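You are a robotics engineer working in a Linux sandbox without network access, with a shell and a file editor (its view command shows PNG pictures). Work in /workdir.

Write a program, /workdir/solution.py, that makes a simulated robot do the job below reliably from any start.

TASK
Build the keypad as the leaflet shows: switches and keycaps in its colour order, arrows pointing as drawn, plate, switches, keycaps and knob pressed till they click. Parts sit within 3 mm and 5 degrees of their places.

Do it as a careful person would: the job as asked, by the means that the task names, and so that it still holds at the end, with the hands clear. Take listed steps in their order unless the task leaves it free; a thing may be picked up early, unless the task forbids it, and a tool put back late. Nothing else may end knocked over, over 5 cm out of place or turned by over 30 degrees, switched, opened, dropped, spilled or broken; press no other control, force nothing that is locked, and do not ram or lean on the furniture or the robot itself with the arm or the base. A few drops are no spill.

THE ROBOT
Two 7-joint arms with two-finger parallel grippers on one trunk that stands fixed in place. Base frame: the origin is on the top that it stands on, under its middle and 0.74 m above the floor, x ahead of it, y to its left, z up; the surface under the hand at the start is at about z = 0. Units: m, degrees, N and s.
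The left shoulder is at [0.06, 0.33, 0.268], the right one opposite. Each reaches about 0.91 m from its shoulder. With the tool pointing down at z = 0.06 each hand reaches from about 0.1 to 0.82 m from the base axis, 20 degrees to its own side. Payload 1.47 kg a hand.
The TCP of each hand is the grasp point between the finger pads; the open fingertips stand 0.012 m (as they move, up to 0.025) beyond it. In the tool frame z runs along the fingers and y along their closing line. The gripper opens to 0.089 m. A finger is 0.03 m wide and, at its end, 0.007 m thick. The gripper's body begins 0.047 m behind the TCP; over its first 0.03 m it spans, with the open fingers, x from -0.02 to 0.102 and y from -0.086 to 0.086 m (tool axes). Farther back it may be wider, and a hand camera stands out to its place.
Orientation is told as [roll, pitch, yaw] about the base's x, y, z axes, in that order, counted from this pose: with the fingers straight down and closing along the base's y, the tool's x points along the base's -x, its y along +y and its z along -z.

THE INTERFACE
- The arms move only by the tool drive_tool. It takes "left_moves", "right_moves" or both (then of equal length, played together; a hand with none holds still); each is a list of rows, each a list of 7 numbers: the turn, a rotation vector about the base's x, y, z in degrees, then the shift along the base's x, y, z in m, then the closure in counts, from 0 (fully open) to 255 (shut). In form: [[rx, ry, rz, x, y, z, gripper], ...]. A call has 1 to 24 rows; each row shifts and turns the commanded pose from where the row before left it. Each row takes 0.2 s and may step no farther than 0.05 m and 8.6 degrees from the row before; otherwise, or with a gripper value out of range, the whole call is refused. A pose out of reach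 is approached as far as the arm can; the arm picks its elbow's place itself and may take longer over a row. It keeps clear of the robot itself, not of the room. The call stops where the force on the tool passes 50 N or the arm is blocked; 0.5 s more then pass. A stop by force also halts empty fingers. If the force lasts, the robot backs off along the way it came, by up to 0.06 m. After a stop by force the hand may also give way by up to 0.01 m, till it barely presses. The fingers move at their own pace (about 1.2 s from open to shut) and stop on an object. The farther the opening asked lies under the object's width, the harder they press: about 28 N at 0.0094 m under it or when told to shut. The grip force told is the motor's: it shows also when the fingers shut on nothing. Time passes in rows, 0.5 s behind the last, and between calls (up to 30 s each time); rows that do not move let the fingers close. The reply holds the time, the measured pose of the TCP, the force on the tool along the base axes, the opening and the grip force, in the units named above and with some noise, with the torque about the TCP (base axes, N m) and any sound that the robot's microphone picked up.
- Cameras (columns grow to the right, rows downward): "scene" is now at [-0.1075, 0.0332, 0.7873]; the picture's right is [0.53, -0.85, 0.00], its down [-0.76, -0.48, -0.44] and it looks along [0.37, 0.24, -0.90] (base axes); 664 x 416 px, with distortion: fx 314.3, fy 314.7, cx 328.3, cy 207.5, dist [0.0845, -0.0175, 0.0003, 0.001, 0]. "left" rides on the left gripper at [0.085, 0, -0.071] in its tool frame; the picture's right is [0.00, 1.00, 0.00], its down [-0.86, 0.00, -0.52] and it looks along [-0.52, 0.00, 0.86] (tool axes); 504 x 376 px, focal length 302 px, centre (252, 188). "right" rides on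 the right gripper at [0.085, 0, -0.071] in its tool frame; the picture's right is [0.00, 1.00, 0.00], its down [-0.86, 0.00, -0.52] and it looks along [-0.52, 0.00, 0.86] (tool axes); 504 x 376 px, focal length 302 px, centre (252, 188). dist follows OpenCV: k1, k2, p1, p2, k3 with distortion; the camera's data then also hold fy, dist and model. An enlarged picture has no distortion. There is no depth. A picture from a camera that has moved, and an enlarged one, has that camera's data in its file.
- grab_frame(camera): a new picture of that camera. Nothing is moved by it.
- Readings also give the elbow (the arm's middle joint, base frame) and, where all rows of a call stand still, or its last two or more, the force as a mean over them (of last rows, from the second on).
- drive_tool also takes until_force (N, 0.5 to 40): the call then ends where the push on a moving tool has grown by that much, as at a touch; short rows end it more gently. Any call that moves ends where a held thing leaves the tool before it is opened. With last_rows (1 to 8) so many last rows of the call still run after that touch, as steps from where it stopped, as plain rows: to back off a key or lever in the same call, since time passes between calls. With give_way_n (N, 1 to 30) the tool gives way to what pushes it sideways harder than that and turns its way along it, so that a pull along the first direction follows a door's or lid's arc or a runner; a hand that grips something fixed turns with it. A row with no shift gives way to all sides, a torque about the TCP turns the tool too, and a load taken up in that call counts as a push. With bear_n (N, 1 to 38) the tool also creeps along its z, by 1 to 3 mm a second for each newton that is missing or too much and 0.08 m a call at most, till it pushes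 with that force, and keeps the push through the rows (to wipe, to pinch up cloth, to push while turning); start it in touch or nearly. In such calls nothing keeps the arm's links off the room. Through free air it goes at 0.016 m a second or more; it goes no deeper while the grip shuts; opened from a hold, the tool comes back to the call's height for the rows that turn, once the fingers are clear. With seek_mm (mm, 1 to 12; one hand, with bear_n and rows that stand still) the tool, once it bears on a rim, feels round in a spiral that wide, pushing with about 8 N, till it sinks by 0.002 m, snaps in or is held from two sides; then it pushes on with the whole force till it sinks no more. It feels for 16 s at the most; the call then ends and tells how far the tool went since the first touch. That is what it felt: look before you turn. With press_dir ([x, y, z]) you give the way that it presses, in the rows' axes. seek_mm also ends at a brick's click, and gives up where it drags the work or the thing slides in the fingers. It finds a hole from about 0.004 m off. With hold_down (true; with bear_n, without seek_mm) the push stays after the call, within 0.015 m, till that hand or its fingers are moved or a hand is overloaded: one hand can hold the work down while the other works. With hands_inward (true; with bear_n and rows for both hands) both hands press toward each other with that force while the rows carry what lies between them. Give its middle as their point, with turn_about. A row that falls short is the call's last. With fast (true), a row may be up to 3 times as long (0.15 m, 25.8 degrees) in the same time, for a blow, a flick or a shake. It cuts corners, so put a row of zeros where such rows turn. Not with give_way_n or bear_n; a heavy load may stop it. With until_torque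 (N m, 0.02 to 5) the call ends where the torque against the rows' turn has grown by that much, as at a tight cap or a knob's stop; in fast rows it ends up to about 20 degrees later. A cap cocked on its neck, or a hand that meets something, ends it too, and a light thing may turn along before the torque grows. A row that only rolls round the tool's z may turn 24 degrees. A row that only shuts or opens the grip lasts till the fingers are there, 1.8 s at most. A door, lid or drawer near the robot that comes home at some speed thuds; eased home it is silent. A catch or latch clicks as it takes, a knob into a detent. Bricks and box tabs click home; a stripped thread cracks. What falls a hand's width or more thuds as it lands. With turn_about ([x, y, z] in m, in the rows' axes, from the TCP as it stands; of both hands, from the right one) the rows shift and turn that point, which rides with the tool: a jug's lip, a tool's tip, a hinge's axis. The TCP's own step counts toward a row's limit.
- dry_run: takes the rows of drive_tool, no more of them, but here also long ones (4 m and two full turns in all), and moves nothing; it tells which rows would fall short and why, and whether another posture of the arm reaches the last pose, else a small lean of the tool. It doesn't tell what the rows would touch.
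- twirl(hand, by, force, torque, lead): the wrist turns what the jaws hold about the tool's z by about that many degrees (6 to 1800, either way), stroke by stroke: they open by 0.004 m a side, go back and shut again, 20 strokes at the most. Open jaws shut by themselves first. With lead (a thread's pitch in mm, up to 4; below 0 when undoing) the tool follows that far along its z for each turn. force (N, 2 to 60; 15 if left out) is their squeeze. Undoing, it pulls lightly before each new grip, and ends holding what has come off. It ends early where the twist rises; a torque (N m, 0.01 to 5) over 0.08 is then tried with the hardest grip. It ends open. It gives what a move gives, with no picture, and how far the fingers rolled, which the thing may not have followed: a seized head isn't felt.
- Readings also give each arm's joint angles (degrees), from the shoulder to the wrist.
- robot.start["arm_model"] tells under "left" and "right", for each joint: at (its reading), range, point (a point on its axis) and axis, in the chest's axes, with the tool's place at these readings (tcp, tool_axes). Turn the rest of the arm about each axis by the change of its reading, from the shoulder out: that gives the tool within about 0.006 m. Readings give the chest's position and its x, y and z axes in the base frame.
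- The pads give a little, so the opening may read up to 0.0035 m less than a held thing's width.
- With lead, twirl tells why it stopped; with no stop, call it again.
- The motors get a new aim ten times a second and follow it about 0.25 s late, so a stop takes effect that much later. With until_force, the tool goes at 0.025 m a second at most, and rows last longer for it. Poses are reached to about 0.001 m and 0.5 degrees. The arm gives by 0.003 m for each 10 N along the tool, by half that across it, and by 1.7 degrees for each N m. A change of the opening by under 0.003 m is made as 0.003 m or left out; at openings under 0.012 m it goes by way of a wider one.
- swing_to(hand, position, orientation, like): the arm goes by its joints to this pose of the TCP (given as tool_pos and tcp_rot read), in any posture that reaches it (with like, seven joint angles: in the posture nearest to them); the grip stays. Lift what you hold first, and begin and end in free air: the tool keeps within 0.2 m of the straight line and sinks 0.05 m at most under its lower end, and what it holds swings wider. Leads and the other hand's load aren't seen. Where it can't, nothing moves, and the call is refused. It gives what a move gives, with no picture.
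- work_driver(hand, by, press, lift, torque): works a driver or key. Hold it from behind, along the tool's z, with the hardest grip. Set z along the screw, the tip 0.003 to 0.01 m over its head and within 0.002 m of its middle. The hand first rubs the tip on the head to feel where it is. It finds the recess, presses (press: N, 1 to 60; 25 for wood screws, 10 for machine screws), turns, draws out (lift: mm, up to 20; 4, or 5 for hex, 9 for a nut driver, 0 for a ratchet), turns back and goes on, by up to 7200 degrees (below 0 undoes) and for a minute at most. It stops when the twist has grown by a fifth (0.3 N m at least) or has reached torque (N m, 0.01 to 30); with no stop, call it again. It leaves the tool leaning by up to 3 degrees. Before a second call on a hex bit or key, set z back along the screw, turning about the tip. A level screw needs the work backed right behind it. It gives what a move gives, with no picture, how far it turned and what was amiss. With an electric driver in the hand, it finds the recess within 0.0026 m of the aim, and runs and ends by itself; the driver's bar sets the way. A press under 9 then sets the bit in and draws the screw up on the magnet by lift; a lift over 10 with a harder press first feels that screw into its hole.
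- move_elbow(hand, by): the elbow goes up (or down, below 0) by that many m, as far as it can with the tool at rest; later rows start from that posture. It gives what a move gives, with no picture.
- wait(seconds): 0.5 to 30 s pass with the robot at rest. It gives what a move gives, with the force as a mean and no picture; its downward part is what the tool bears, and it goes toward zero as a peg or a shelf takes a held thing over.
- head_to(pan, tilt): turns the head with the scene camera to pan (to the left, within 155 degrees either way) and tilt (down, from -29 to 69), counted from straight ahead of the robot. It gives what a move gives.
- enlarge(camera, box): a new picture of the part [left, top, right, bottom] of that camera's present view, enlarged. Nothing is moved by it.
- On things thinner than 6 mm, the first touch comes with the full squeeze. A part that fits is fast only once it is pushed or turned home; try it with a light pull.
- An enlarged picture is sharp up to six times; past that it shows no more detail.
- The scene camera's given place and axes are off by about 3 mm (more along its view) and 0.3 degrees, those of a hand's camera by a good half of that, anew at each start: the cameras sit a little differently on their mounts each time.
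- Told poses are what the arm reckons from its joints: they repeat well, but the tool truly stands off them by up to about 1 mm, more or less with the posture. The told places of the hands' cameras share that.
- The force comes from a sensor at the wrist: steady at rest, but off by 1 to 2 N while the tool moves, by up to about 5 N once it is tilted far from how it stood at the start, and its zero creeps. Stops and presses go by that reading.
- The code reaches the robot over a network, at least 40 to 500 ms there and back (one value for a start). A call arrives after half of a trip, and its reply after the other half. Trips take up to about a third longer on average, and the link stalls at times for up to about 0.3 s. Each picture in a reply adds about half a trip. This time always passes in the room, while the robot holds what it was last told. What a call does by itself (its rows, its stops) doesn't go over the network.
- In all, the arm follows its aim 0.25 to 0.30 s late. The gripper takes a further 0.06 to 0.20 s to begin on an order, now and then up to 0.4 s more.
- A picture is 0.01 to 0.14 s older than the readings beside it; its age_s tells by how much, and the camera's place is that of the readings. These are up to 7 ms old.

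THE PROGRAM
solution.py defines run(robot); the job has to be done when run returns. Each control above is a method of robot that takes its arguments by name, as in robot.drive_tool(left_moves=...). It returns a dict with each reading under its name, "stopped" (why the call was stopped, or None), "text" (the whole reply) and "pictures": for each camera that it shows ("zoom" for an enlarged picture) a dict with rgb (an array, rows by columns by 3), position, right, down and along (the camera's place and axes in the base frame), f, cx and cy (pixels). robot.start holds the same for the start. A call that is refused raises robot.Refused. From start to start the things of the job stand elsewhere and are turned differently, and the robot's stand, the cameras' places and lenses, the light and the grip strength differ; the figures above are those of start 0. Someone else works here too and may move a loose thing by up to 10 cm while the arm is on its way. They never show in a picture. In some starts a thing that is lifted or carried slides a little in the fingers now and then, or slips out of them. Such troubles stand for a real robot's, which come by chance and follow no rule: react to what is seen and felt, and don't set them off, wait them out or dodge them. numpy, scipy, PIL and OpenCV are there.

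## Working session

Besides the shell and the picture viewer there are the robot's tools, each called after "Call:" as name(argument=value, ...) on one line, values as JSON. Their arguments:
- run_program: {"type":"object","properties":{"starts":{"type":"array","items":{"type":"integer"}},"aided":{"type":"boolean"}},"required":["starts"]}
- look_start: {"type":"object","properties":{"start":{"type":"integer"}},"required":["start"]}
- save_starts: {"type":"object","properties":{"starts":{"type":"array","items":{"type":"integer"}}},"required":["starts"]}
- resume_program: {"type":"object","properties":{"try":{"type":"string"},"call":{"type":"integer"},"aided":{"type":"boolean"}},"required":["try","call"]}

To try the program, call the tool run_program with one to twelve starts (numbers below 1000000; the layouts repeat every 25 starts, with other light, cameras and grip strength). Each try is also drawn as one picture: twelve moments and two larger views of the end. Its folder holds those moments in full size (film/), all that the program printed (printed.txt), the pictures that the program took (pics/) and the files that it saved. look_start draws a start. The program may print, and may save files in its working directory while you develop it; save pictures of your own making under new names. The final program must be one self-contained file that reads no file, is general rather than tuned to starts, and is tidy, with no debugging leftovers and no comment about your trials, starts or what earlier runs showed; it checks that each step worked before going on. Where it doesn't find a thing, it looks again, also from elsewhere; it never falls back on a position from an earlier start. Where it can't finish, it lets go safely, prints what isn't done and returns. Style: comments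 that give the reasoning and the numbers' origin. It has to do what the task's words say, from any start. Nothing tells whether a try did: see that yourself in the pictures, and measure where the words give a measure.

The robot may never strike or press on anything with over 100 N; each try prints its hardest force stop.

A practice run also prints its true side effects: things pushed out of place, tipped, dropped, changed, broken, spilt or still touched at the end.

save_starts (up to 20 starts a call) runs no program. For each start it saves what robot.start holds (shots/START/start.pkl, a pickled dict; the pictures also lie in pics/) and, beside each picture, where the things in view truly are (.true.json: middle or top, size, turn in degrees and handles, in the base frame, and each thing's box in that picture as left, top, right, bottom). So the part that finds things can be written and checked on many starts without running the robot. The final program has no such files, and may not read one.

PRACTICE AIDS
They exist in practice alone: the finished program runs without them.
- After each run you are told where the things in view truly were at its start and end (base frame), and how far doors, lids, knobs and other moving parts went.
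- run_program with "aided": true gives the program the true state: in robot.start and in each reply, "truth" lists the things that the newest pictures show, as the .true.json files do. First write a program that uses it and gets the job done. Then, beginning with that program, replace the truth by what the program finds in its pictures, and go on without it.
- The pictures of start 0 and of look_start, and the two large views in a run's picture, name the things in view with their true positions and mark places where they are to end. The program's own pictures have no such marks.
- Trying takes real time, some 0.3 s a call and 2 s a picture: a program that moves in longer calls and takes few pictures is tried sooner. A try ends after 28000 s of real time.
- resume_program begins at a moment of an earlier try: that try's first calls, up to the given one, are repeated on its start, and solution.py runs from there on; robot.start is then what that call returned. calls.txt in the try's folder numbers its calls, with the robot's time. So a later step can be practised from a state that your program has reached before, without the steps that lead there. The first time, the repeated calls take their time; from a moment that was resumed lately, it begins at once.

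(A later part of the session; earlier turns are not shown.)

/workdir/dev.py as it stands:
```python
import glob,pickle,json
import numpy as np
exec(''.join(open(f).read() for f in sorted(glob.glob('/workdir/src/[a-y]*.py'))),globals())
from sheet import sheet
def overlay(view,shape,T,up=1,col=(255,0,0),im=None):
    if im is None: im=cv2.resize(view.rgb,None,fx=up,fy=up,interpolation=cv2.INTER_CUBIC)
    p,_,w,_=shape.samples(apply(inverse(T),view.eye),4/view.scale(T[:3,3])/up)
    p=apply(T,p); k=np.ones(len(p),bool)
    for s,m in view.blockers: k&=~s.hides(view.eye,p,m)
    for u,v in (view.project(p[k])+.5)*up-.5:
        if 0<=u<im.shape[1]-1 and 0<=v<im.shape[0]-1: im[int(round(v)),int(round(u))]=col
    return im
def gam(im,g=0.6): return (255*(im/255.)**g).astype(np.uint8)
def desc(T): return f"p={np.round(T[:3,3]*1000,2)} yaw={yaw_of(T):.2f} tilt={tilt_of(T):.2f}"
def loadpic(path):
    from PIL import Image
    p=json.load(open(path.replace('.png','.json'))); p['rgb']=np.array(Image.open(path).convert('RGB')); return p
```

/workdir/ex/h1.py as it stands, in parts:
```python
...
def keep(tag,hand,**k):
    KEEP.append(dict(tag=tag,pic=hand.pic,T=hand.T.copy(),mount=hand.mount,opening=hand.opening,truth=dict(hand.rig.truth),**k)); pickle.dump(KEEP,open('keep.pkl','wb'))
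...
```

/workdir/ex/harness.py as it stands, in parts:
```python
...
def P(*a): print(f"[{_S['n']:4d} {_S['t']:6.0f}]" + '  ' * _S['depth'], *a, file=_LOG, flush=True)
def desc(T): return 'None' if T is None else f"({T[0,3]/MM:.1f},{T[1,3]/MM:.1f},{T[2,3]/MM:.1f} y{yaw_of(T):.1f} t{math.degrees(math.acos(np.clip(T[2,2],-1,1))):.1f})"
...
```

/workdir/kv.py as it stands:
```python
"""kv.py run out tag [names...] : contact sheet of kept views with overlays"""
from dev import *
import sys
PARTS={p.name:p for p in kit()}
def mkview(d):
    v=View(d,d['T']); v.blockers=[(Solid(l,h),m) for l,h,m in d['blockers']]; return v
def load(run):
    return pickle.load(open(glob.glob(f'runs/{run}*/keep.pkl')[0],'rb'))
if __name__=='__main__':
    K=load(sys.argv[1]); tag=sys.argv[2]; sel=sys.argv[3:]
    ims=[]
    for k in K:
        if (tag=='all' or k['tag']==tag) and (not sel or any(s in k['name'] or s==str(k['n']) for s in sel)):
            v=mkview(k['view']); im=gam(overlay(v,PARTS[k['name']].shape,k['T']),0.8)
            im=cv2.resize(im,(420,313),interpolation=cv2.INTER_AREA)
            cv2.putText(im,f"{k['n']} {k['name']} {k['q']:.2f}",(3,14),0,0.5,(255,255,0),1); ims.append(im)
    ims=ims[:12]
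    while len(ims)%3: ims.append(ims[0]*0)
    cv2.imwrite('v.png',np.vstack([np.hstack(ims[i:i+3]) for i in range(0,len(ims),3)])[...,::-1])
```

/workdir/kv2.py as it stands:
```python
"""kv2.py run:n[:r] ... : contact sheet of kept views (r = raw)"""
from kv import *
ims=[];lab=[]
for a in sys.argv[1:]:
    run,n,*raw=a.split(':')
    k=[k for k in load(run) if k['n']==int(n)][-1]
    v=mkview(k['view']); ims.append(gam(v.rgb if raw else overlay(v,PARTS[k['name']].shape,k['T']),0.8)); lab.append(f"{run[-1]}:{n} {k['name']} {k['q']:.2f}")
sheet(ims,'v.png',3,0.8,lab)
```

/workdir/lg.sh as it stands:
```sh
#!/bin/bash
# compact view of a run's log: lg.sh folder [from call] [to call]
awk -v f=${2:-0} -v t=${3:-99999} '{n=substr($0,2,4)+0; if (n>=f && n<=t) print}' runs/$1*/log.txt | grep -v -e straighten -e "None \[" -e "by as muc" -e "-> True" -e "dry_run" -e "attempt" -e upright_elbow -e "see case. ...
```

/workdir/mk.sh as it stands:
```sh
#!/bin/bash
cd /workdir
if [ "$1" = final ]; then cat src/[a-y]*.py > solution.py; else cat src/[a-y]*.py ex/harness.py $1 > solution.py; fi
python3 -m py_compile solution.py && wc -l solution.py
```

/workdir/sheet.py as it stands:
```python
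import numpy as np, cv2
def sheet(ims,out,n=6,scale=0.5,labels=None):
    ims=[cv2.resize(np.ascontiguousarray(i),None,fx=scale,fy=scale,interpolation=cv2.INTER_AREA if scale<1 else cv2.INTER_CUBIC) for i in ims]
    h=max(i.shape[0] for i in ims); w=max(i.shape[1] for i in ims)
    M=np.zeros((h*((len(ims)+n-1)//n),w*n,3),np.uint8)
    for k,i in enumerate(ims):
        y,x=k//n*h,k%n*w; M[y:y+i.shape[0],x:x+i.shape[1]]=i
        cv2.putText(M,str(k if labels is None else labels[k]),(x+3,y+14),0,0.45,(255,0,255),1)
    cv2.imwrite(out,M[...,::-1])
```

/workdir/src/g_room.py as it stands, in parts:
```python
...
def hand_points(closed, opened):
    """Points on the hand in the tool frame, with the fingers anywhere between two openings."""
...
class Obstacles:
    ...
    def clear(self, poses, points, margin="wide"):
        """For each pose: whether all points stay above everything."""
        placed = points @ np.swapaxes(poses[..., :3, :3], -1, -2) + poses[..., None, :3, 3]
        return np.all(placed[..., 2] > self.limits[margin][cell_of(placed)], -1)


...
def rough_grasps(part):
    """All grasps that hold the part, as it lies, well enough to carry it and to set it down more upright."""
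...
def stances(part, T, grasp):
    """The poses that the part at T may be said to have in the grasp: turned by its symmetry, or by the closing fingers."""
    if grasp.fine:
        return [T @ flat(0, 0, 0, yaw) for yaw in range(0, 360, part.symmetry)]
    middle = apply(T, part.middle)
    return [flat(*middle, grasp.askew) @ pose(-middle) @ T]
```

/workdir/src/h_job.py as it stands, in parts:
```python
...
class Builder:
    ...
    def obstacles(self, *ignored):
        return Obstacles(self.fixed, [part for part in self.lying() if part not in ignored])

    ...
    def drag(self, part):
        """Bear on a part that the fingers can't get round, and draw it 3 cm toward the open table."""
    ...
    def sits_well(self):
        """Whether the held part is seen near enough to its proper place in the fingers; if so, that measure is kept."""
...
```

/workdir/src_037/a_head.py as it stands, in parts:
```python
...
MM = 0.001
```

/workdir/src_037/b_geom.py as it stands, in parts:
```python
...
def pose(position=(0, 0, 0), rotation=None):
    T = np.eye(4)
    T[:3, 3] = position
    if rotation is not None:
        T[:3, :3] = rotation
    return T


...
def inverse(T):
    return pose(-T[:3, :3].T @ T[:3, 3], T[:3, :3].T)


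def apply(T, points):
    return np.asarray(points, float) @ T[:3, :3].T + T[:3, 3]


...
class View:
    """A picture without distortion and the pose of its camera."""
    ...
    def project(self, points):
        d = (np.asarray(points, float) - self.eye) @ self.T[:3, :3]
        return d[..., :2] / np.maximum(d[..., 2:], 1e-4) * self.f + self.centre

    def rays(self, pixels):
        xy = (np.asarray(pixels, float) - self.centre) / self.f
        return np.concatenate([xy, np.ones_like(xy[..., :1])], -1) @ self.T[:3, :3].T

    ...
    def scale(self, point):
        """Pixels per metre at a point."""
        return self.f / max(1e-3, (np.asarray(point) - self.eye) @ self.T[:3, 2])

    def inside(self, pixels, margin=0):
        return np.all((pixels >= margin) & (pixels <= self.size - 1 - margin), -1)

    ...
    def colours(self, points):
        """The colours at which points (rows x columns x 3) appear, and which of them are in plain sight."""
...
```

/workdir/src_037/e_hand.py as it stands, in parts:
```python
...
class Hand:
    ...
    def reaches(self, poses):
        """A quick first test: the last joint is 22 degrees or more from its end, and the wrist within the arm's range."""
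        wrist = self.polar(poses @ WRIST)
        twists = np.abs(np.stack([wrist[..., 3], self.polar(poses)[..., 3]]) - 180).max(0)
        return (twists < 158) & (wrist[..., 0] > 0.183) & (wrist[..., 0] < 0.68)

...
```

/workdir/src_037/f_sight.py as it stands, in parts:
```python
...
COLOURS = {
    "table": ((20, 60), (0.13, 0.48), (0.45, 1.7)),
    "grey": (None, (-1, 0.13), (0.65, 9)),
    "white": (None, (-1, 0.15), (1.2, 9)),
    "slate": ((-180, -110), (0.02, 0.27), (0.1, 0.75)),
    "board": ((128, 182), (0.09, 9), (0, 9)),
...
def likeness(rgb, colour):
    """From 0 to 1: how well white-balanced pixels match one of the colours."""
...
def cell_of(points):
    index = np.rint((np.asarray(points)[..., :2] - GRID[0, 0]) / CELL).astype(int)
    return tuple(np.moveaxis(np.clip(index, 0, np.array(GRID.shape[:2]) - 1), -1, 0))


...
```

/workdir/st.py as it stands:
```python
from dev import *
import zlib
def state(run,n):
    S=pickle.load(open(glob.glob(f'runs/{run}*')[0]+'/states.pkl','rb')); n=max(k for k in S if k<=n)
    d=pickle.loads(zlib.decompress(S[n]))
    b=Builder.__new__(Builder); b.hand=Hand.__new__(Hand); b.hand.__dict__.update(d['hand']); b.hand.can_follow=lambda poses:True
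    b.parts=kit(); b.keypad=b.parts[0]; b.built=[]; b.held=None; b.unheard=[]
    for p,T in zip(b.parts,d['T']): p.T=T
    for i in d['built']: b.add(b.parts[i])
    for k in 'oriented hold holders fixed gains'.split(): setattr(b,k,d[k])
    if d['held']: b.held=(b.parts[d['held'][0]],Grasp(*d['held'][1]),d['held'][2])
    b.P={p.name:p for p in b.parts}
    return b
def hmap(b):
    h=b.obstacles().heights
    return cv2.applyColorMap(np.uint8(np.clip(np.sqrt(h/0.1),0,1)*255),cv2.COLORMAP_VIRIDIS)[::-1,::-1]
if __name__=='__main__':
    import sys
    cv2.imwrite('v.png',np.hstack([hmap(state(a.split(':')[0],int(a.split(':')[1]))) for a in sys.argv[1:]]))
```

```bash
cd /workdir
./lg.sh 038_start26 299 430 | cut -c1-150 | grep -v "psf\|keypad moved" | head -70; ./lg.sh 038_start26 675 740 | cut -c1-150 | grep -v "psf\|keypad moved" | tail -22
```

```text
299 CHAOS dropped brown switch (267.0,157.3,91.8 y-59.4 t179.9)
299 SETBACK the chaos
303 survey [1]
320 see brown switch (520.5,612.4,4.0 y-66.9 t157.6) q=0.51 NO 
321 see brown switch (513.7,518.2,16.8 y-27.0 t147.5) q=0.56 NO 
322 see brown switch (511.0,555.2,22.7 y32.9 t156.5) q=0.51 NO 
323 see brown switch (515.3,569.3,11.2 y-134.5 t115.6) q=0.52 NO 
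334 see brown switch (580.9,632.5,-2.8 y-15.5 t159.7) q=0.52 NO 
339 see brown switch (264.8,158.1,37.3 y-101.2 t110.9) q=0.61 OK
339 take brown switch [4]
343 see brown switch (263.4,155.6,32.2 y-100.4 t118.2) q=0.54 NO 
343 SETBACK the brown switch has moved
347 survey [1]
365 see brown switch (512.7,605.4,14.8 y9.4 t144.2) q=0.57 NO 
366 see brown switch (512.4,521.4,15.7 y114.4 t147.5) q=0.56 NO 
367 see brown switch (512.5,568.8,15.2 y-75.2 t145.7) q=0.57 NO 
368 see brown switch (520.0,597.7,3.5 y-114.9 t156.4) q=0.48 NO 
379 see brown switch (573.6,628.3,14.8 y-107.0 t149.7) q=0.54 NO 
384 see brown switch (265.2,159.3,40.8 y-101.2 t110.4) q=0.67 OK
384 take brown switch [4]
388 see brown switch (264.1,156.7,41.0 y169.6 t128.6) q=0.58 NO 
388 SETBACK the brown switch has moved
392 survey [1]
410 see brown switch (512.4,605.0,14.8 y-69.6 t146.4) q=0.58 NO 
411 see brown switch (519.3,521.8,5.4 y170.2 t150.8) q=0.52 NO 
412 see brown switch (512.6,575.8,15.2 y-76.6 t145.3) q=0.57 NO 
413 see brown switch (512.4,546.4,15.6 y-55.9 t149.1) q=0.56 NO 
424 see brown switch (574.2,625.4,12.2 y-52.6 t149.1) q=0.52 NO 
425 see brown switch (582.4,637.8,-4.9 y165.2 t84.8) q=0.52 NO 
427 SETBACK the brown switch is nowhere to be seen
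427 survey [1]
675 SETBACK the brown switch is nowhere to be seen
675 survey [1]
691 see brown switch (511.9,604.8,16.1 y-63.2 t147.9) q=0.59 NO 
692 see brown switch (510.6,516.5,20.9 y-27.6 t146.0) q=0.53 NO 
693 see brown switch (511.9,580.6,16.3 y-61.6 t148.6) q=0.57 NO 
694 see brown switch (513.0,559.1,14.5 y-48.3 t149.8) q=0.56 NO 
705 see brown switch (573.2,627.0,15.8 y8.9 t157.1) q=0.54 NO 
710 see brown switch (264.3,157.1,34.7 y-101.6 t111.7) q=0.61 OK
710 take brown switch [4]
714 see brown switch (262.9,153.7,32.1 y174.8 t144.3) q=0.80 OK
716 grasp G(fine=False askew=0 c=31.4 (0.0,22.9,-8.9 y90.0 t62.5)) world (267.7,166.3,52.6 y-119.7 t152.8)
718 gripped 15.5
719 put_aside
720 in hand brown switch q=0.91 deg [-0.3 -0.2 0.1] mm [ 0.04 -0.33 -0.33] freez=-0.47 op=15.5
725 -> False 
728 take brown switch [4]
732 see brown switch (373.2,200.3,11.4 y164.8 t61.7) q=0.64 OK
734 grasp G(fine=False askew=0 c=10.6 (0.0,12.5,28.8 y90.0 t137.3)) world (378.7,219.2,36.3 y-109.2 t161.0)
737 SETBACK the fingers missed the brown switch
739 END real 1019 pics 216
```

```bash
cd /workdir && ./lg.sh 038_start30 60 216 | cut -c1-150 | grep -v "psf\|keypad moved" | grep -v "NO $" | head -40; ./lg.sh 038_start30 418 460 | cut -c1-150; ./lg.sh 038_start33 114 176 | cut -c1-150
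```

```text
61 see board (150.4,3.5,-5.5 y-64.7 t14.9) q=0.71 OK
72 orient
76 see case (298.5,160.5,0.0 y0.8 t0.1) q=0.88 OK
82 see case (297.3,158.9,0.2 y0.8 t0.2) q=0.87 OK
83 -> None (297.4,158.7,-0.0 y0.8 t0.0)
83 take board [2]
87 SETBACK the board has moved
88 survey [1]
129 see board (149.9,3.8,-6.9 y-65.1 t16.0) q=0.75 OK
140 take board [2]
144 SETBACK the board has moved
145 survey [1]
187 see board (150.1,2.5,-3.5 y-64.6 t16.5) q=0.76 OK
187 take board [2]
191 SETBACK the board has moved
192 survey [1]
206 see board (154.3,1.4,6.9 y-63.6 t20.6) q=0.76 OK
206 take board [2]
210 see board (154.3,1.0,9.0 y-63.5 t21.0) q=0.87 OK
212 grasp G(fine=True askew=0 c=0.0 (32.0,0.0,29.8 y0.0 t180.0)) world (157.8,-30.8,39.8 y-88.2 t159.0)
214 gripped 8.8
215 insert
418 CHAOS dropped red switch (342.1,151.4,83.5 y-58.3 t179.8)
418 SETBACK the chaos
420 survey [1]
434 see red switch (362.7,-200.5,2.6 y90.7 t26.3) q=0.40 NO 
435 see red switch (268.9,-183.5,-1.3 y81.0 t48.1) q=0.39 NO 
436 see red switch (350.3,-194.9,12.2 y-104.0 t112.2) q=0.35 NO 
437 see red switch (270.9,-202.0,9.6 y70.9 t83.6) q=0.44 NO 
450 see red switch (269.5,-188.4,0.0 y0.8 t2.5) q=0.35 NO 
453 see red switch (356.9,-195.7,0.3 y18.2 t2.0) q=0.30 NO 
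456 see red switch (257.3,-276.2,12.6 y-91.8 t88.4) q=0.55 NO 
457 see red switch (257.2,-226.3,16.7 y-41.1 t89.5) q=0.50 NO 
457 SETBACK the red switch is nowhere to be seen
457 survey [1]
114 CHAOS dropped plate (360.2,181.5,81.5 y74.1 t179.8)
114 SETBACK the chaos
116 survey [1]
133 see plate (359.6,181.9,11.1 y-158.9 t1.5) q=0.55 NO 
137 see plate (262.3,419.7,4.6 y177.3 t13.2) q=0.34 NO 
138 see plate (219.8,380.2,13.1 y-93.5 t0.1) q=0.32 NO 
139 see plate (347.9,414.7,0.1 y-3.4 t0.7) q=0.27 NO 
143 see plate (357.7,-184.7,-5.6 y-0.1 t0.9) q=0.12 NO 
147 see plate (213.7,422.3,2.6 y-3.8 t1.9) q=0.18 NO 
161 see plate (333.6,-184.9,13.9 y-90.1 t1.6) q=0.35 NO 
165 see plate (262.2,419.5,4.6 y-2.6 t14.5) q=0.34 NO 
166 see plate (219.9,380.1,12.9 y86.6 t0.3) q=0.32 NO 
167 see plate (317.6,416.0,2.9 y176.5 t0.3) q=0.20 NO 
171 see plate (359.3,181.9,11.1 y-159.0 t1.4) q=0.55 NO 
175 see plate (212.8,422.7,0.6 y-3.9 t2.4) q=0.19 NO 
175 SETBACK the plate is nowhere to be seen
```

```bash
cd /workdir && ls runs/038_start33/pics | head -5; ls runs/038_start33/pics | wc -l; python3 - <<'EOF'
from dev import *
import os
def best_pics(run,xyz,lo,hi,half=0.09,n=3):
    out=[]
    for f in sorted(glob.glob(f'runs/{run}/pics/*.png')):
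        try: k=int(os.path.basename(f).split('_')[0])
        except: continue
        if not lo<=k<=hi or 'scene' in f or 'right' in f: continue
        v=View(loadpic(f)); p=v.project(np.array(xyz))
        if v.inside(p,10):
            r=int(half*v.scale(xyz)); x,y=map(int,p)
            im=np.pad(v.rgb,((r,r),(r,r),(0,0)))[y:y+2*r,x:x+2*r]
            out.append((os.path.basename(f),cv2.resize(im,(400,400),interpolation=cv2.INTER_CUBIC)))
    return out
for run,xyz,h in (('038_start33',(0.36,0.128,0.015),.1),('038_start30',(.438,.199,.007),.05)):
    o=best_pics(run,xyz,0,9999,h); print(run,[n for n,_ in o][:60])
EOF
```

```text
000_left.json
000_left.png
000_right.json
000_right.png
000_scene.json
402
038_start33 ['018_left.png', '023_zoom.png', '024_left.png', '033_zoom.png', '054_zoom.png', '060_zoom.png', '089_left.png', '094_left.png', '098_zoom.png', '102_zoom.png', '112_zoom.png', '113_zoom.png', '115_zoom.png', '123_zoom.png', '124_zoom.png', '151_left.png', '156_left.png', '159_zoom.png', '181_left.png', '202_zoom.png', '220_left.png', '224_left.png', '227_zoom.png', '240_left.png', '260_zoom.png', '271_left.png', '275_left.png', '279_zoom.png', '292_left.png', '311_zoom.png', '322_left.png', '326_left.png', '329_zoom.png', '342_left.png', '361_zoom.png', '372_left.png', '376_left.png', '379_zoom.png', '392_left.png', '409_zoom.png', '419_left.png', '423_left.png', '427_zoom.png', '439_left.png', '458_zoom.png', '469_left.png', '473_left.png', '476_zoom.png', '488_left.png', '507_zoom.png', '518_left.png', '522_left.png', '525_zoom.png', '537_left.png', '556_zoom.png', '567_left.png', '571_left.png', '574_zoom.png', '585_left.png', '604_zoom.png']
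038_start30 ['000_left.png', '010_zoom.png', '011_left.png', '017_zoom.png', '018_left.png', '023_zoom.png', '024_left.png', '036_zoom.png', '062_left.png', '068_left.png', '111_left.png', '117_left.png', '121_left.png', '144_left.png', '149_left.png', '178_left.png', '183_left.png', '188_left.png', '209_left.png', '215_left.png', '229_left.png', '235_left.png', '239_left.png', '261_left.png', '267_left.png', '271_left.png', '331_left.png', '337_left.png', '341_left.png', '470_left.png', '475_left.png', '479_left.png', '487_left.png', '492_left.png', '509_left.png', '515_left.png', '519_left.png', '527_left.png', '532_left.png', '549_left.png', '554_left.png', '558_left.png', '567_left.png', '572_left.png', '593_left.png', '598_left.png', '602_left.png', '610_left.png', '616_left.png', '636_left.png', '642_left.png', '646_left.png', '654_left.png', '659_left.png', '682_left.png', '687_left.png', '691_left.png', '700_left.png', '705_left.png', '721_left.png']
```

```bash
cd /workdir && cat > bp.py <<'EOF'
"""bp.py run,x,y,z,half,lo,count ... : crops round a point from the program's plain pictures from file number lo on"""
from dev import *
import os,sys
ims=[];lab=[]
for a in sys.argv[1:]:
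    run,*r=a.split(','); x,y,z,half,lo,cnt=map(float,r); xyz=np.array([x,y,z]); n=0
    for f in sorted(glob.glob(f'runs/{run}/pics/*_left.png')):
        k=int(os.path.basename(f).split('_')[0])
        if k<lo or n>=cnt: continue
        v=View(loadpic(f)); p=v.project(xyz)
        if v.inside(p,10):
            r=int(half*v.scale(xyz)); px,py=map(int,p)
            im=np.pad(v.rgb,((r,r),(r,r),(0,0)))[py:py+2*r,px:px+2*r]
            ims.append(cv2.resize(im,(300,300),interpolation=cv2.INTER_CUBIC)); lab.append(f'{run[-2:]}:{k}'); n+=1
sheet(ims,'v.png',4,1,lab)
EOF
python3 bp.py 038_start33,.36,.128,.015,.1,150,4 038_start30,.438,.199,.007,.05,470,4 038_start30,.15,0,.01,.09,5,2; cp v.png v2.png; python3 kv2.py 038_start26:339:r 038_start26:343 038_start26:714 038_start26:732 038_start30:61 038_start30:210
```

```text
(no output)
```

View /workdir/v2.png

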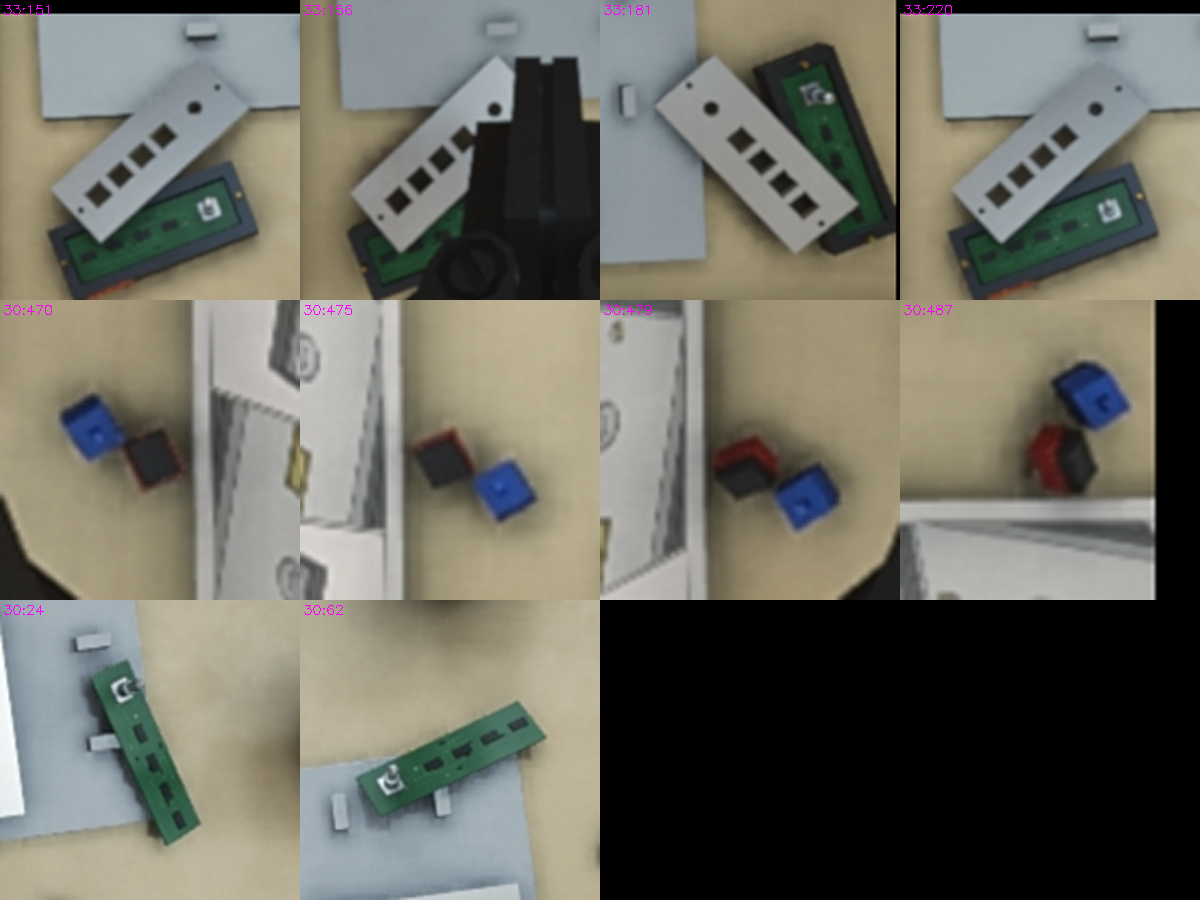

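View /workdir/v.png

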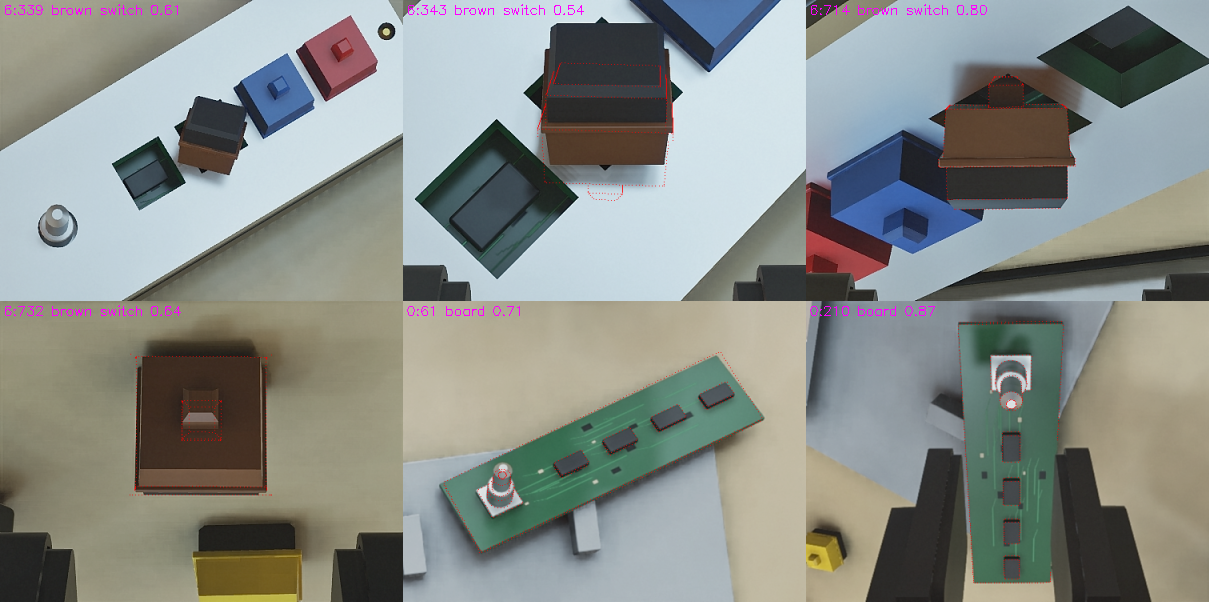

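```bash
cd /workdir && ./lg.sh 038_start26 140 172 | cut -c1-120 | grep -v "NO $"; echo; ./lg.sh 038_start27 146 160 | cut -c1-120;  ./lg.sh 038_start27 313 520 | cut -c1-130 | grep -v "NO $" | grep -v "psf\|take\|survey\|-> False"; ./lg.sh 038_start27 640 672 | cut -c1-120 | grep -v "NO $";  ./lg.sh 038_start27 783 844 | cut -c1-170 | head -24; ./lg.sh 038_start30 382 400 | cut -c1-120
```

```text
140 see red switch (293.1,481.0,0.6 y10.2 t0.6) q=0.90 OK
142 grasp G(fine=False askew=0 c=7.2 (0.0,0.0,26.6 y0.0 t180.0)) world (293.3,480.6,26.6 y0.0 t180.0)
142 CHAOS drag (293.3,480.6,0.0 y10.2 t0.0)
142 drag red switch
148 CHAOS expected (321.5,490.8,0.0 y10.2 t0.0)
148 take red switch [4]
152 SETBACK the red switch has moved
153 survey [1]
169 see red switch (303.5,479.0,1.5 y11.9 t0.4) q=0.89 OK
169 take red switch [4]

146 grasp G(fine=False askew=0 c=7.2 (0.0,0.0,26.6 y0.0 t180.0)) world (371.3,222.6,26.6 y0.0 t180.0)
146 CHAOS drag (371.3,222.6,0.0 y62.6 t0.0)
146 drag red switch
153 CHAOS expected (348.3,203.3,0.0 y62.6 t0.0)
153 take red switch [4]
157 see red switch (349.4,203.4,0.5 y62.8 t0.4) q=0.94 OK
159 grasp G(fine=True askew=0 c=0.0 (5.0,0.0,31.3 y0.0 t180.0)) world (351.9,208.1,31.3 y0.0 t180.0)
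313 CHAOS dropped brown switch (200.4,165.6,92.8 y6.5 t179.8)
313 SETBACK the chaos
330 see brown switch (210.0,169.0,26.2 y-75.0 t62.3) q=0.85 OK
334 SETBACK the brown switch has moved
353 see brown switch (209.5,169.3,25.5 y-75.0 t62.3) q=0.86 OK
357 see brown switch (210.7,168.6,23.8 y-74.9 t62.4) q=0.90 OK
357 grasp None world
357 shift brown switch
361 see brown switch (208.2,168.3,24.5 y-75.0 t61.9) q=0.89 OK
361 grasp None world
361 drag brown switch
372 SETBACK the brown switch has moved
390 see brown switch (209.8,168.8,27.5 y-70.0 t76.3) q=0.81 OK
393 see brown switch (208.4,167.8,25.4 y-70.0 t75.8) q=0.81 OK
393 grasp None world
393 shift brown switch
396 see brown switch (208.3,167.6,25.5 y-70.0 t75.9) q=0.81 OK
396 grasp None world
396 drag brown switch
401  the force on the tool passed its limit a [0.2156, 0.1645, 0.0606] [-0.2, -0.1, -0.1]
405 SETBACK the brown switch has moved
426 see brown switch (209.2,165.6,27.2 y-46.3 t77.9) q=0.80 OK
431 see brown switch (210.4,165.3,25.4 y-46.1 t77.7) q=0.85 OK
431 grasp None world
431 shift brown switch
435 see brown switch (207.8,164.7,24.8 y-46.0 t77.3) q=0.80 OK
435 grasp None world
435 drag brown switch
446 SETBACK the brown switch has moved
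463 see brown switch (209.0,165.3,27.0 y-136.2 t80.4) q=0.78 OK
467 see brown switch (210.3,165.0,25.4 y-135.8 t80.2) q=0.87 OK
467 grasp None world
467 shift brown switch
471 see brown switch (207.7,164.7,25.0 y-135.8 t79.6) q=0.78 OK
471 grasp None world
471 drag brown switch
485 SETBACK the brown switch has moved
510 see brown switch (208.8,167.7,23.4 y55.9 t0.2) q=0.82 OK
514 see brown switch (208.0,166.4,21.9 y56.0 t0.3) q=0.88 OK
516 grasp G(fine=True askew=0 c=0.0 (5.0,0.0,31.3 y0.0 t180.0)) world (211.1,171.0,52.3 y0.0 t180.0)
518 gripped 14.4
519 insert
640 grasp G(fine=False askew=0 c=7.4 (0.0,0.0,27.0 y0.0 t180.0)) world (331.6,329.5,33.0 y0.0 t180.0)
640 CHAOS drag (331.6,329.5,6.0 y115.7 t0.0)
640 drag green keycap
646 CHAOS expected (308.6,310.2,6.0 y115.7 t0.0)
646 take green keycap [4]
650 SETBACK the green keycap has moved
651 survey [1]
668 see green keycap (331.2,328.9,7.4 y115.7 t1.4) q=0.86 OK
668 take green keycap [4]
672 see green keycap (330.7,330.1,6.6 y115.6 t0.2) q=0.80 OK
783 CHAOS dropped orange keycap (183.3,163.9,99.6 y-61.0 t179.6)
783 SETBACK the chaos
787 survey [1]
802 see orange keycap (622.9,-210.3,8.8 y20.4 t60.9) q=0.63 OK
805 take orange keycap [4]
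808 SETBACK the orange keycap has moved
808 survey [1]
823 see orange keycap (620.6,-202.3,9.4 y-37.8 t122.9) q=0.28 NO 
825 see orange keycap (118.5,145.1,9.2 y-139.2 t109.7) q=0.47 NO 
838 see orange keycap (622.5,-178.7,9.0 y82.7 t142.5) q=0.51 NO 
839 see orange keycap (620.9,-64.1,10.8 y-169.7 t146.5) q=0.62 OK
841 take orange keycap [4]
841 SETBACK the arm finds no way
844 take orange keycap [4]
844 SETBACK the arm finds no way
844 take orange keycap [4]
844 SETBACK the arm finds no way
844 take orange keycap [4]
844 SETBACK the arm finds no way
844 take orange keycap [4]
844 SETBACK the arm finds no way
844 take orange keycap [4]
844 SETBACK the arm finds no way
844 take orange keycap [4]
382 grasp G(fine=False askew=0 c=7.2 (0.0,0.0,26.6 y0.0 t180.0)) world (324.9,223.8,32.6 y0.0 t180.0)
382 CHAOS drag (324.9,223.8,6.0 y79.5 t0.0)
382 drag red switch
388 CHAOS expected (294.9,223.8,6.0 y79.5 t0.0)
388 take red switch [4]
392 see red switch (316.8,224.6,15.2 y80.9 t98.9) q=0.80 OK
396 see red switch (316.2,225.2,14.9 y80.6 t99.5) q=0.87 OK
398 grasp G(fine=False askew=28 c=21.9 (-0.0,-24.1,13.5 y-90.0 t99.5)) world (299.7,223.3,36.3 y18.7 t161.0)
400 gripped 17.6
```

```bash
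cd /workdir && ls runs | grep -c start && cat > ds.py <<'EOF'
"""collect 'see' views of small parts with the run's colour gains"""
from kv import *
import zlib
D=[]
for run in sorted(glob.glob('runs/03[4-9]_start*')+glob.glob('runs/04*_start*')):
    try: K=pickle.load(open(run+'/keep.pkl','rb')); S=pickle.load(open(run+'/states.pkl','rb'))
    except Exception: continue
    g=pickle.loads(zlib.decompress(S[max(S)]))['gains']
    for k in K:
        if k['tag']=='see': k.update(run=run[5:],gains=g); D.append(k)
pickle.dump(D,open('/tmp/ds.pkl','wb')); print(len(D),sum(PARTS[k['name']].small for k in D))
EOF
python3 ds.py; nproc; free -g | head -2
cat > t22.py <<'EOF'
from st import *
b=state('038_start27',358); p=b.P['brown switch']
print(desc(p.T), desc(inverse(b.keypad.T)@p.T))
ob=b.obstacles(p); R=rough_grasps(p); print(len(R))
goals=np.array([stances(p,p.T,g)[0]@g.tool for g in R]); ok=b.hand.reaches(goals)&(goals[:,2,2]<-.69); print(ok.sum())
n=0
for g,T in zip(np.array(R,object)[ok],goals[ok]):
    n+=ob.clear(T,hand_points(g[2],g[3]),'grazing')
print(n)
c=cell_of(p.T[:3,3]); print(np.int32(ob.heights[c[0]-24:c[0]+25:3,c[1]-24:c[1]+25:3]*1000))
EOF
python3 t22.py
```

```text
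80
1164 584
2
               total        used        free      shared  buff/cache   available
Mem:               3           0           1           0           1           3Traceback (most recent call last):
  File "/workdir/t22.py", line 3, in <module>
    print(desc(p.T), desc(inverse(b.keypad.T)@p.T))
          ~~~~^^^^^
  File "/workdir/dev.py", line 14, in desc
    def desc(T): return f"p={np.round(T[:3,3]*1000,2)} yaw={yaw_of(T):.2f} tilt={tilt_of(T):.2f}"
                                      ~^^^^^^
TypeError: 'NoneType' object is not subscriptable
```

```bash
cd /workdir && sed -i "s/^print(desc(p.T), /p.T=[k for k in pickle.load(open('runs\/038_start27\/keep.pkl','rb')) if k['n']==361][0]['T']\nprint(desc(p.T), /" t22.py && python3 t22.py && python3 kv2.py 038_start27:357 038_start27:393 038_start27:467 038_start27:825 038_start27:839 038_start30:396
```

```text
p=[208.2  168.31  24.49] yaw=-75.04 tilt=61.90 p=[ 5.85  2.05 24.49] yaw=-81.42 tilt=61.90
9940
6762
0
[[ 0 21 21 21 21 27 27 27 27 21 21 21 21  0  0  0  0]
 [ 0  0 21 21 21 27 27 31 27 21 21 21 21  0  0  0  0]
 [ 0  0 21 21 21 21 27 27 27 21 21 21 21  0  0  0  0]
 [ 0  0 21 21 21 21 22 21 21 21 21 21 21  0  0  0  0]
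 [ 0  0 21 21 21 21 21 21 21 21 21 21 21  0  0  0  0]
 [ 0  0 21 21 21 21 21 21 21 21 21 21 21 21  0  0  0]
 [ 0  0 21 21 21 21 21 21 21 21 21 21 21 21  0  0  0]
 [ 0  0 21 21 21 21 21 21 21 21 21 21 21 21  0  0  0]
 [ 0  0 21 21 21 21 21 21 21 21 21 21 21 21  0  0  0]
 [ 0  0  0 21 21 21 21 21 21 21 21 21 21 21  0  0  0]
 [ 0  0  0 21 21 21 21 21 21 21 21 21 21 21  0  0  0]
 [ 0  0  0 21 21 21 21 21 21 21 21 21 21 21  0  0  0]
 [ 0  0  0 21 21 21 21 21 21 21 21 21 21 21  0  0  0]
 [ 0  0  0 21 21 21 21 21 21 21 21 21 21 21  0  0  0]
 [ 0  0  0 21 21 21 21 21 21 21 21 21 21 21 21  0  0]
 [ 0  0  0 21 21 21 21 21 32 32 21 21 21 21 21  0  0]
 [ 0  0  0 21 21 21 21 21 32 32 21 21 21 21 21  0  0]]
```

View /workdir/v.png

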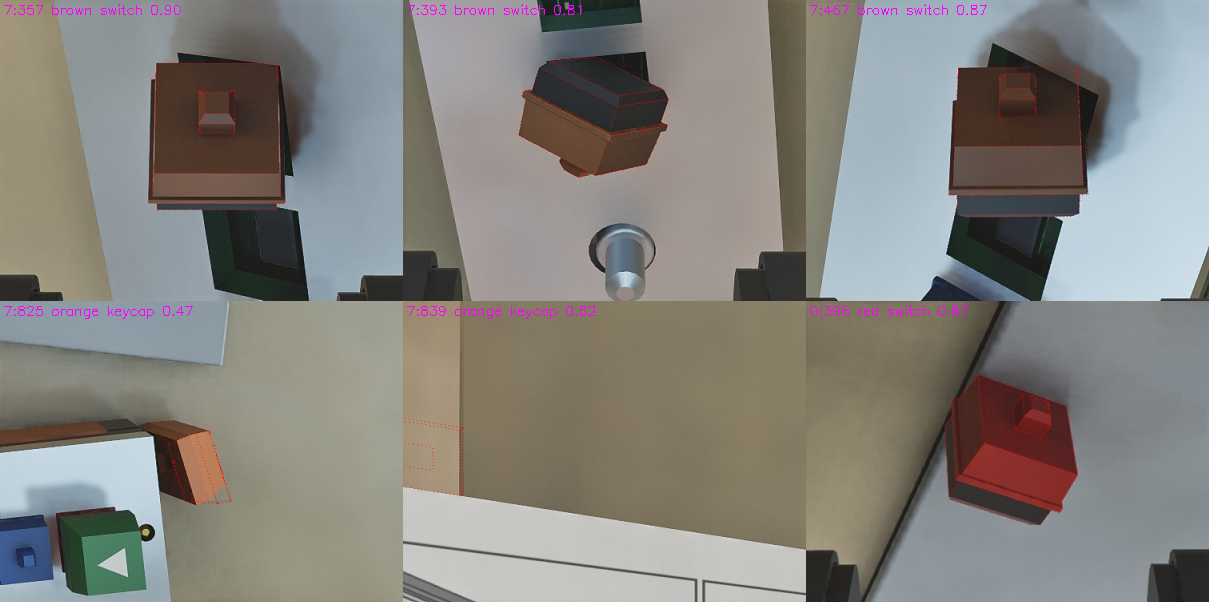

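```bash
cd /workdir && cat >> t22.py <<'EOF'
import collections
C=collections.Counter()
for g,T in zip(np.array(R,object)[ok],goals[ok]):
    if g[1]: continue
    P=apply(T,hand_points(g[2],g[3])); bad=np.flatnonzero(P[:,2]<=ob.limits['grazing'][cell_of(P)])
    C[(bad.min()//12,len(bad)//4)]+=1
    if len(bad)<3: print(bad,np.round(P[bad]*1000),ob.heights[cell_of(P[bad])],desc(T))
    if sum(C.values())>400: break
print(C.most_common(8)); print(np.round(p.T[:3,:3],2))
EOF
python3 t22.py | tail -12 | cut -c1-200
```

```text
 [ 0  0  0 21 21 21 21 21 21 21 21 21 21 21  0  0  0]
 [ 0  0  0 21 21 21 21 21 21 21 21 21 21 21  0  0  0]
 [ 0  0  0 21 21 21 21 21 21 21 21 21 21 21  0  0  0]
 [ 0  0  0 21 21 21 21 21 21 21 21 21 21 21  0  0  0]
 [ 0  0  0 21 21 21 21 21 21 21 21 21 21 21  0  0  0]
 [ 0  0  0 21 21 21 21 21 21 21 21 21 21 21 21  0  0]
 [ 0  0  0 21 21 21 21 21 32 32 21 21 21 21 21  0  0]
 [ 0  0  0 21 21 21 21 21 32 32 21 21 21 21 21  0  0]]
[((np.int64(0), 7), 85), ((np.int64(0), 6), 58), ((np.int64(0), 3), 42), ((np.int64(0), 4), 40), ((np.int64(0), 8), 39), ((np.int64(0), 5), 36), ((np.int64(0), 2), 24), ((np.int64(0), 1), 21)]
[[-0.04  0.58  0.81]
 [-0.84  0.42 -0.34]
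 [-0.54 -0.7   0.47]]
```

```bash
cd /workdir && cat > sil.py <<'EOF'
from kv import *
COLOURS["black"]=(None,(-1,0.07),(-1,0.45))
class Outline:
    SIZE = 112
    def __init__(self, view, part, gains, point):
        self.part = part
        sight = point - view.eye
        axes = Rotation.align_vectors([sight], [view.T[:3, 2]])[0].as_matrix() @ view.T[:3, :3]
        f = np.linalg.norm(sight) / (0.5 * MM)
        self.view = View(dict(rgb=np.zeros((self.SIZE,) * 2), f=f, cx=self.SIZE / 2, cy=self.SIZE / 2), pose(view.eye, axes))
        rgb, seen = view.colours(view.eye + self.view.rays(np.dstack(np.meshgrid(*[np.arange(self.SIZE)] * 2))))
        rgb = cv2.blur(rgb, (3, 3)) * gains
        self.rgb=rgb
        self.like = np.float32(np.dstack([likeness(rgb, colour) for colour in (part.colour, "black")]))
        self.seen = np.float32(seen)[..., None]

    def painted(self, T):
        masks = np.zeros_like(self.like)
        height = apply(inverse(T), self.view.eye)[2]
        for solid in sorted(self.part.shape.solids, key=lambda solid: -abs(solid.high[0, 2] + solid.low[0, 2] - 2 * height)):
            black = self.part.kind == "switch" and solid.high[0, 2] < 5.5 * MM
            hull = cv2.convexHull(np.int32(np.rint(self.view.project(apply(T, solid.corners)))))
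            cv2.fillConvexPoly(masks, hull, (0, 1) if black else (1, 0))
        return masks

    def agreement(self, T):
        masks = self.painted(T)
        area = masks.sum((0, 1)) + 1
        colour, black = (masks * self.like * self.seen).sum((0, 1)) / area
        around = cv2.dilate(masks.max(2), np.ones((17, 17))) - cv2.dilate(masks.max(2), np.ones((3, 3)))
        spill = np.sum(around * (self.like * self.seen)[..., 0]) / area.sum()
        share = max(0.5, area[0] / area.sum())
        return share * colour + (1 - share) * black - spill, colour, black, spill
if __name__=='__main__':
    D=[k for k in pickle.load(open('/tmp/ds.pkl','rb')) if PARTS[k['name']].small]
    import collections; R=collections.defaultdict(list)
    for k in D:
        p=PARTS[k['name']]; o=Outline(mkview(k['view']),p,k['gains'],apply(k['T'],p.middle)); a=o.agreement(k['T'])
        R[k['name'],k['q']>.72].append((a,k['run'],k['n']))
    for key in sorted(R):
        a=np.array([r[0] for r in R[key]]); w=sorted(R[key])[0 if key[1] else -1]
        print(key,len(a),np.round(np.percentile(a[:,0],[0,10,50,90,100]),2),'col',np.round(np.percentile(a[:,1],[0,50]),2),'blk',np.round(np.median(a[:,2]),2),w[1:])
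EOF
python3 sil.py
```

```text
('blue switch', False) 5 [-0.12 -0.1   0.46  0.66  0.71] col [0.55 0.83] blk 0.01 ('038_start27', 249)
('blue switch', True) 35 [0.57 0.64 0.79 0.87 0.89] col [0.58 0.8 ] blk 0.34 ('036_start0', 161)
('brown switch', False) 75 [-0.2  -0.12 -0.02  0.51  0.83] col [0.43 0.86] blk 0.0 ('038_start26', 732)
('brown switch', True) 62 [0.48 0.76 0.86 0.93 0.98] col [0.52 0.93] blk 0.49 ('036_start4', 263)
('green keycap', False) 7 [-0.28 -0.    0.33  0.44  0.44] col [0.25 0.73] blk 0.0 ('037_start25', 149)
('green keycap', True) 64 [0.4  0.68 0.8  0.83 0.94] col [0.4 0.8] blk 0.0 ('036_start3', 166)
('knob', True) 35 [0.13 0.74 0.84 0.95 0.99] col [0.13 0.84] blk 0.0 ('036_start7', 357)
('orange keycap', False) 5 [0.02 0.06 0.23 0.53 0.72] col [0.11 0.29] blk 0.0 ('038_start27', 825)
('orange keycap', True) 34 [0.74 0.77 0.84 0.89 0.91] col [0.74 0.84] blk 0.0 ('037_start9', 381)
('purple keycap', True) 30 [0.51 0.55 0.71 0.79 0.88] col [0.51 0.71] blk 0.0 ('037_start10', 423)
('red switch', False) 100 [-0.79 -0.53 -0.16  0.32  0.44] col [0.85 0.99] blk 0.0 ('038_start30', 790)
('red switch', True) 46 [0.72 0.84 0.87 0.9  0.91] col [0.74 0.9 ] blk 0.11 ('038_start30', 396)
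('teal keycap', True) 36 [0.38 0.51 0.65 0.8  0.84] col [0.38 0.66] blk 0.0 ('036_start0', 418)
('yellow switch', False) 8 [0.17 0.27 0.4  0.53 0.73] col [0.27 0.95] blk 0.0 ('038_start26', 28)
('yellow switch', True) 42 [0.59 0.68 0.83 0.92 0.95] col [0.6  0.87] blk 0.17 ('036_start3', 269)
```

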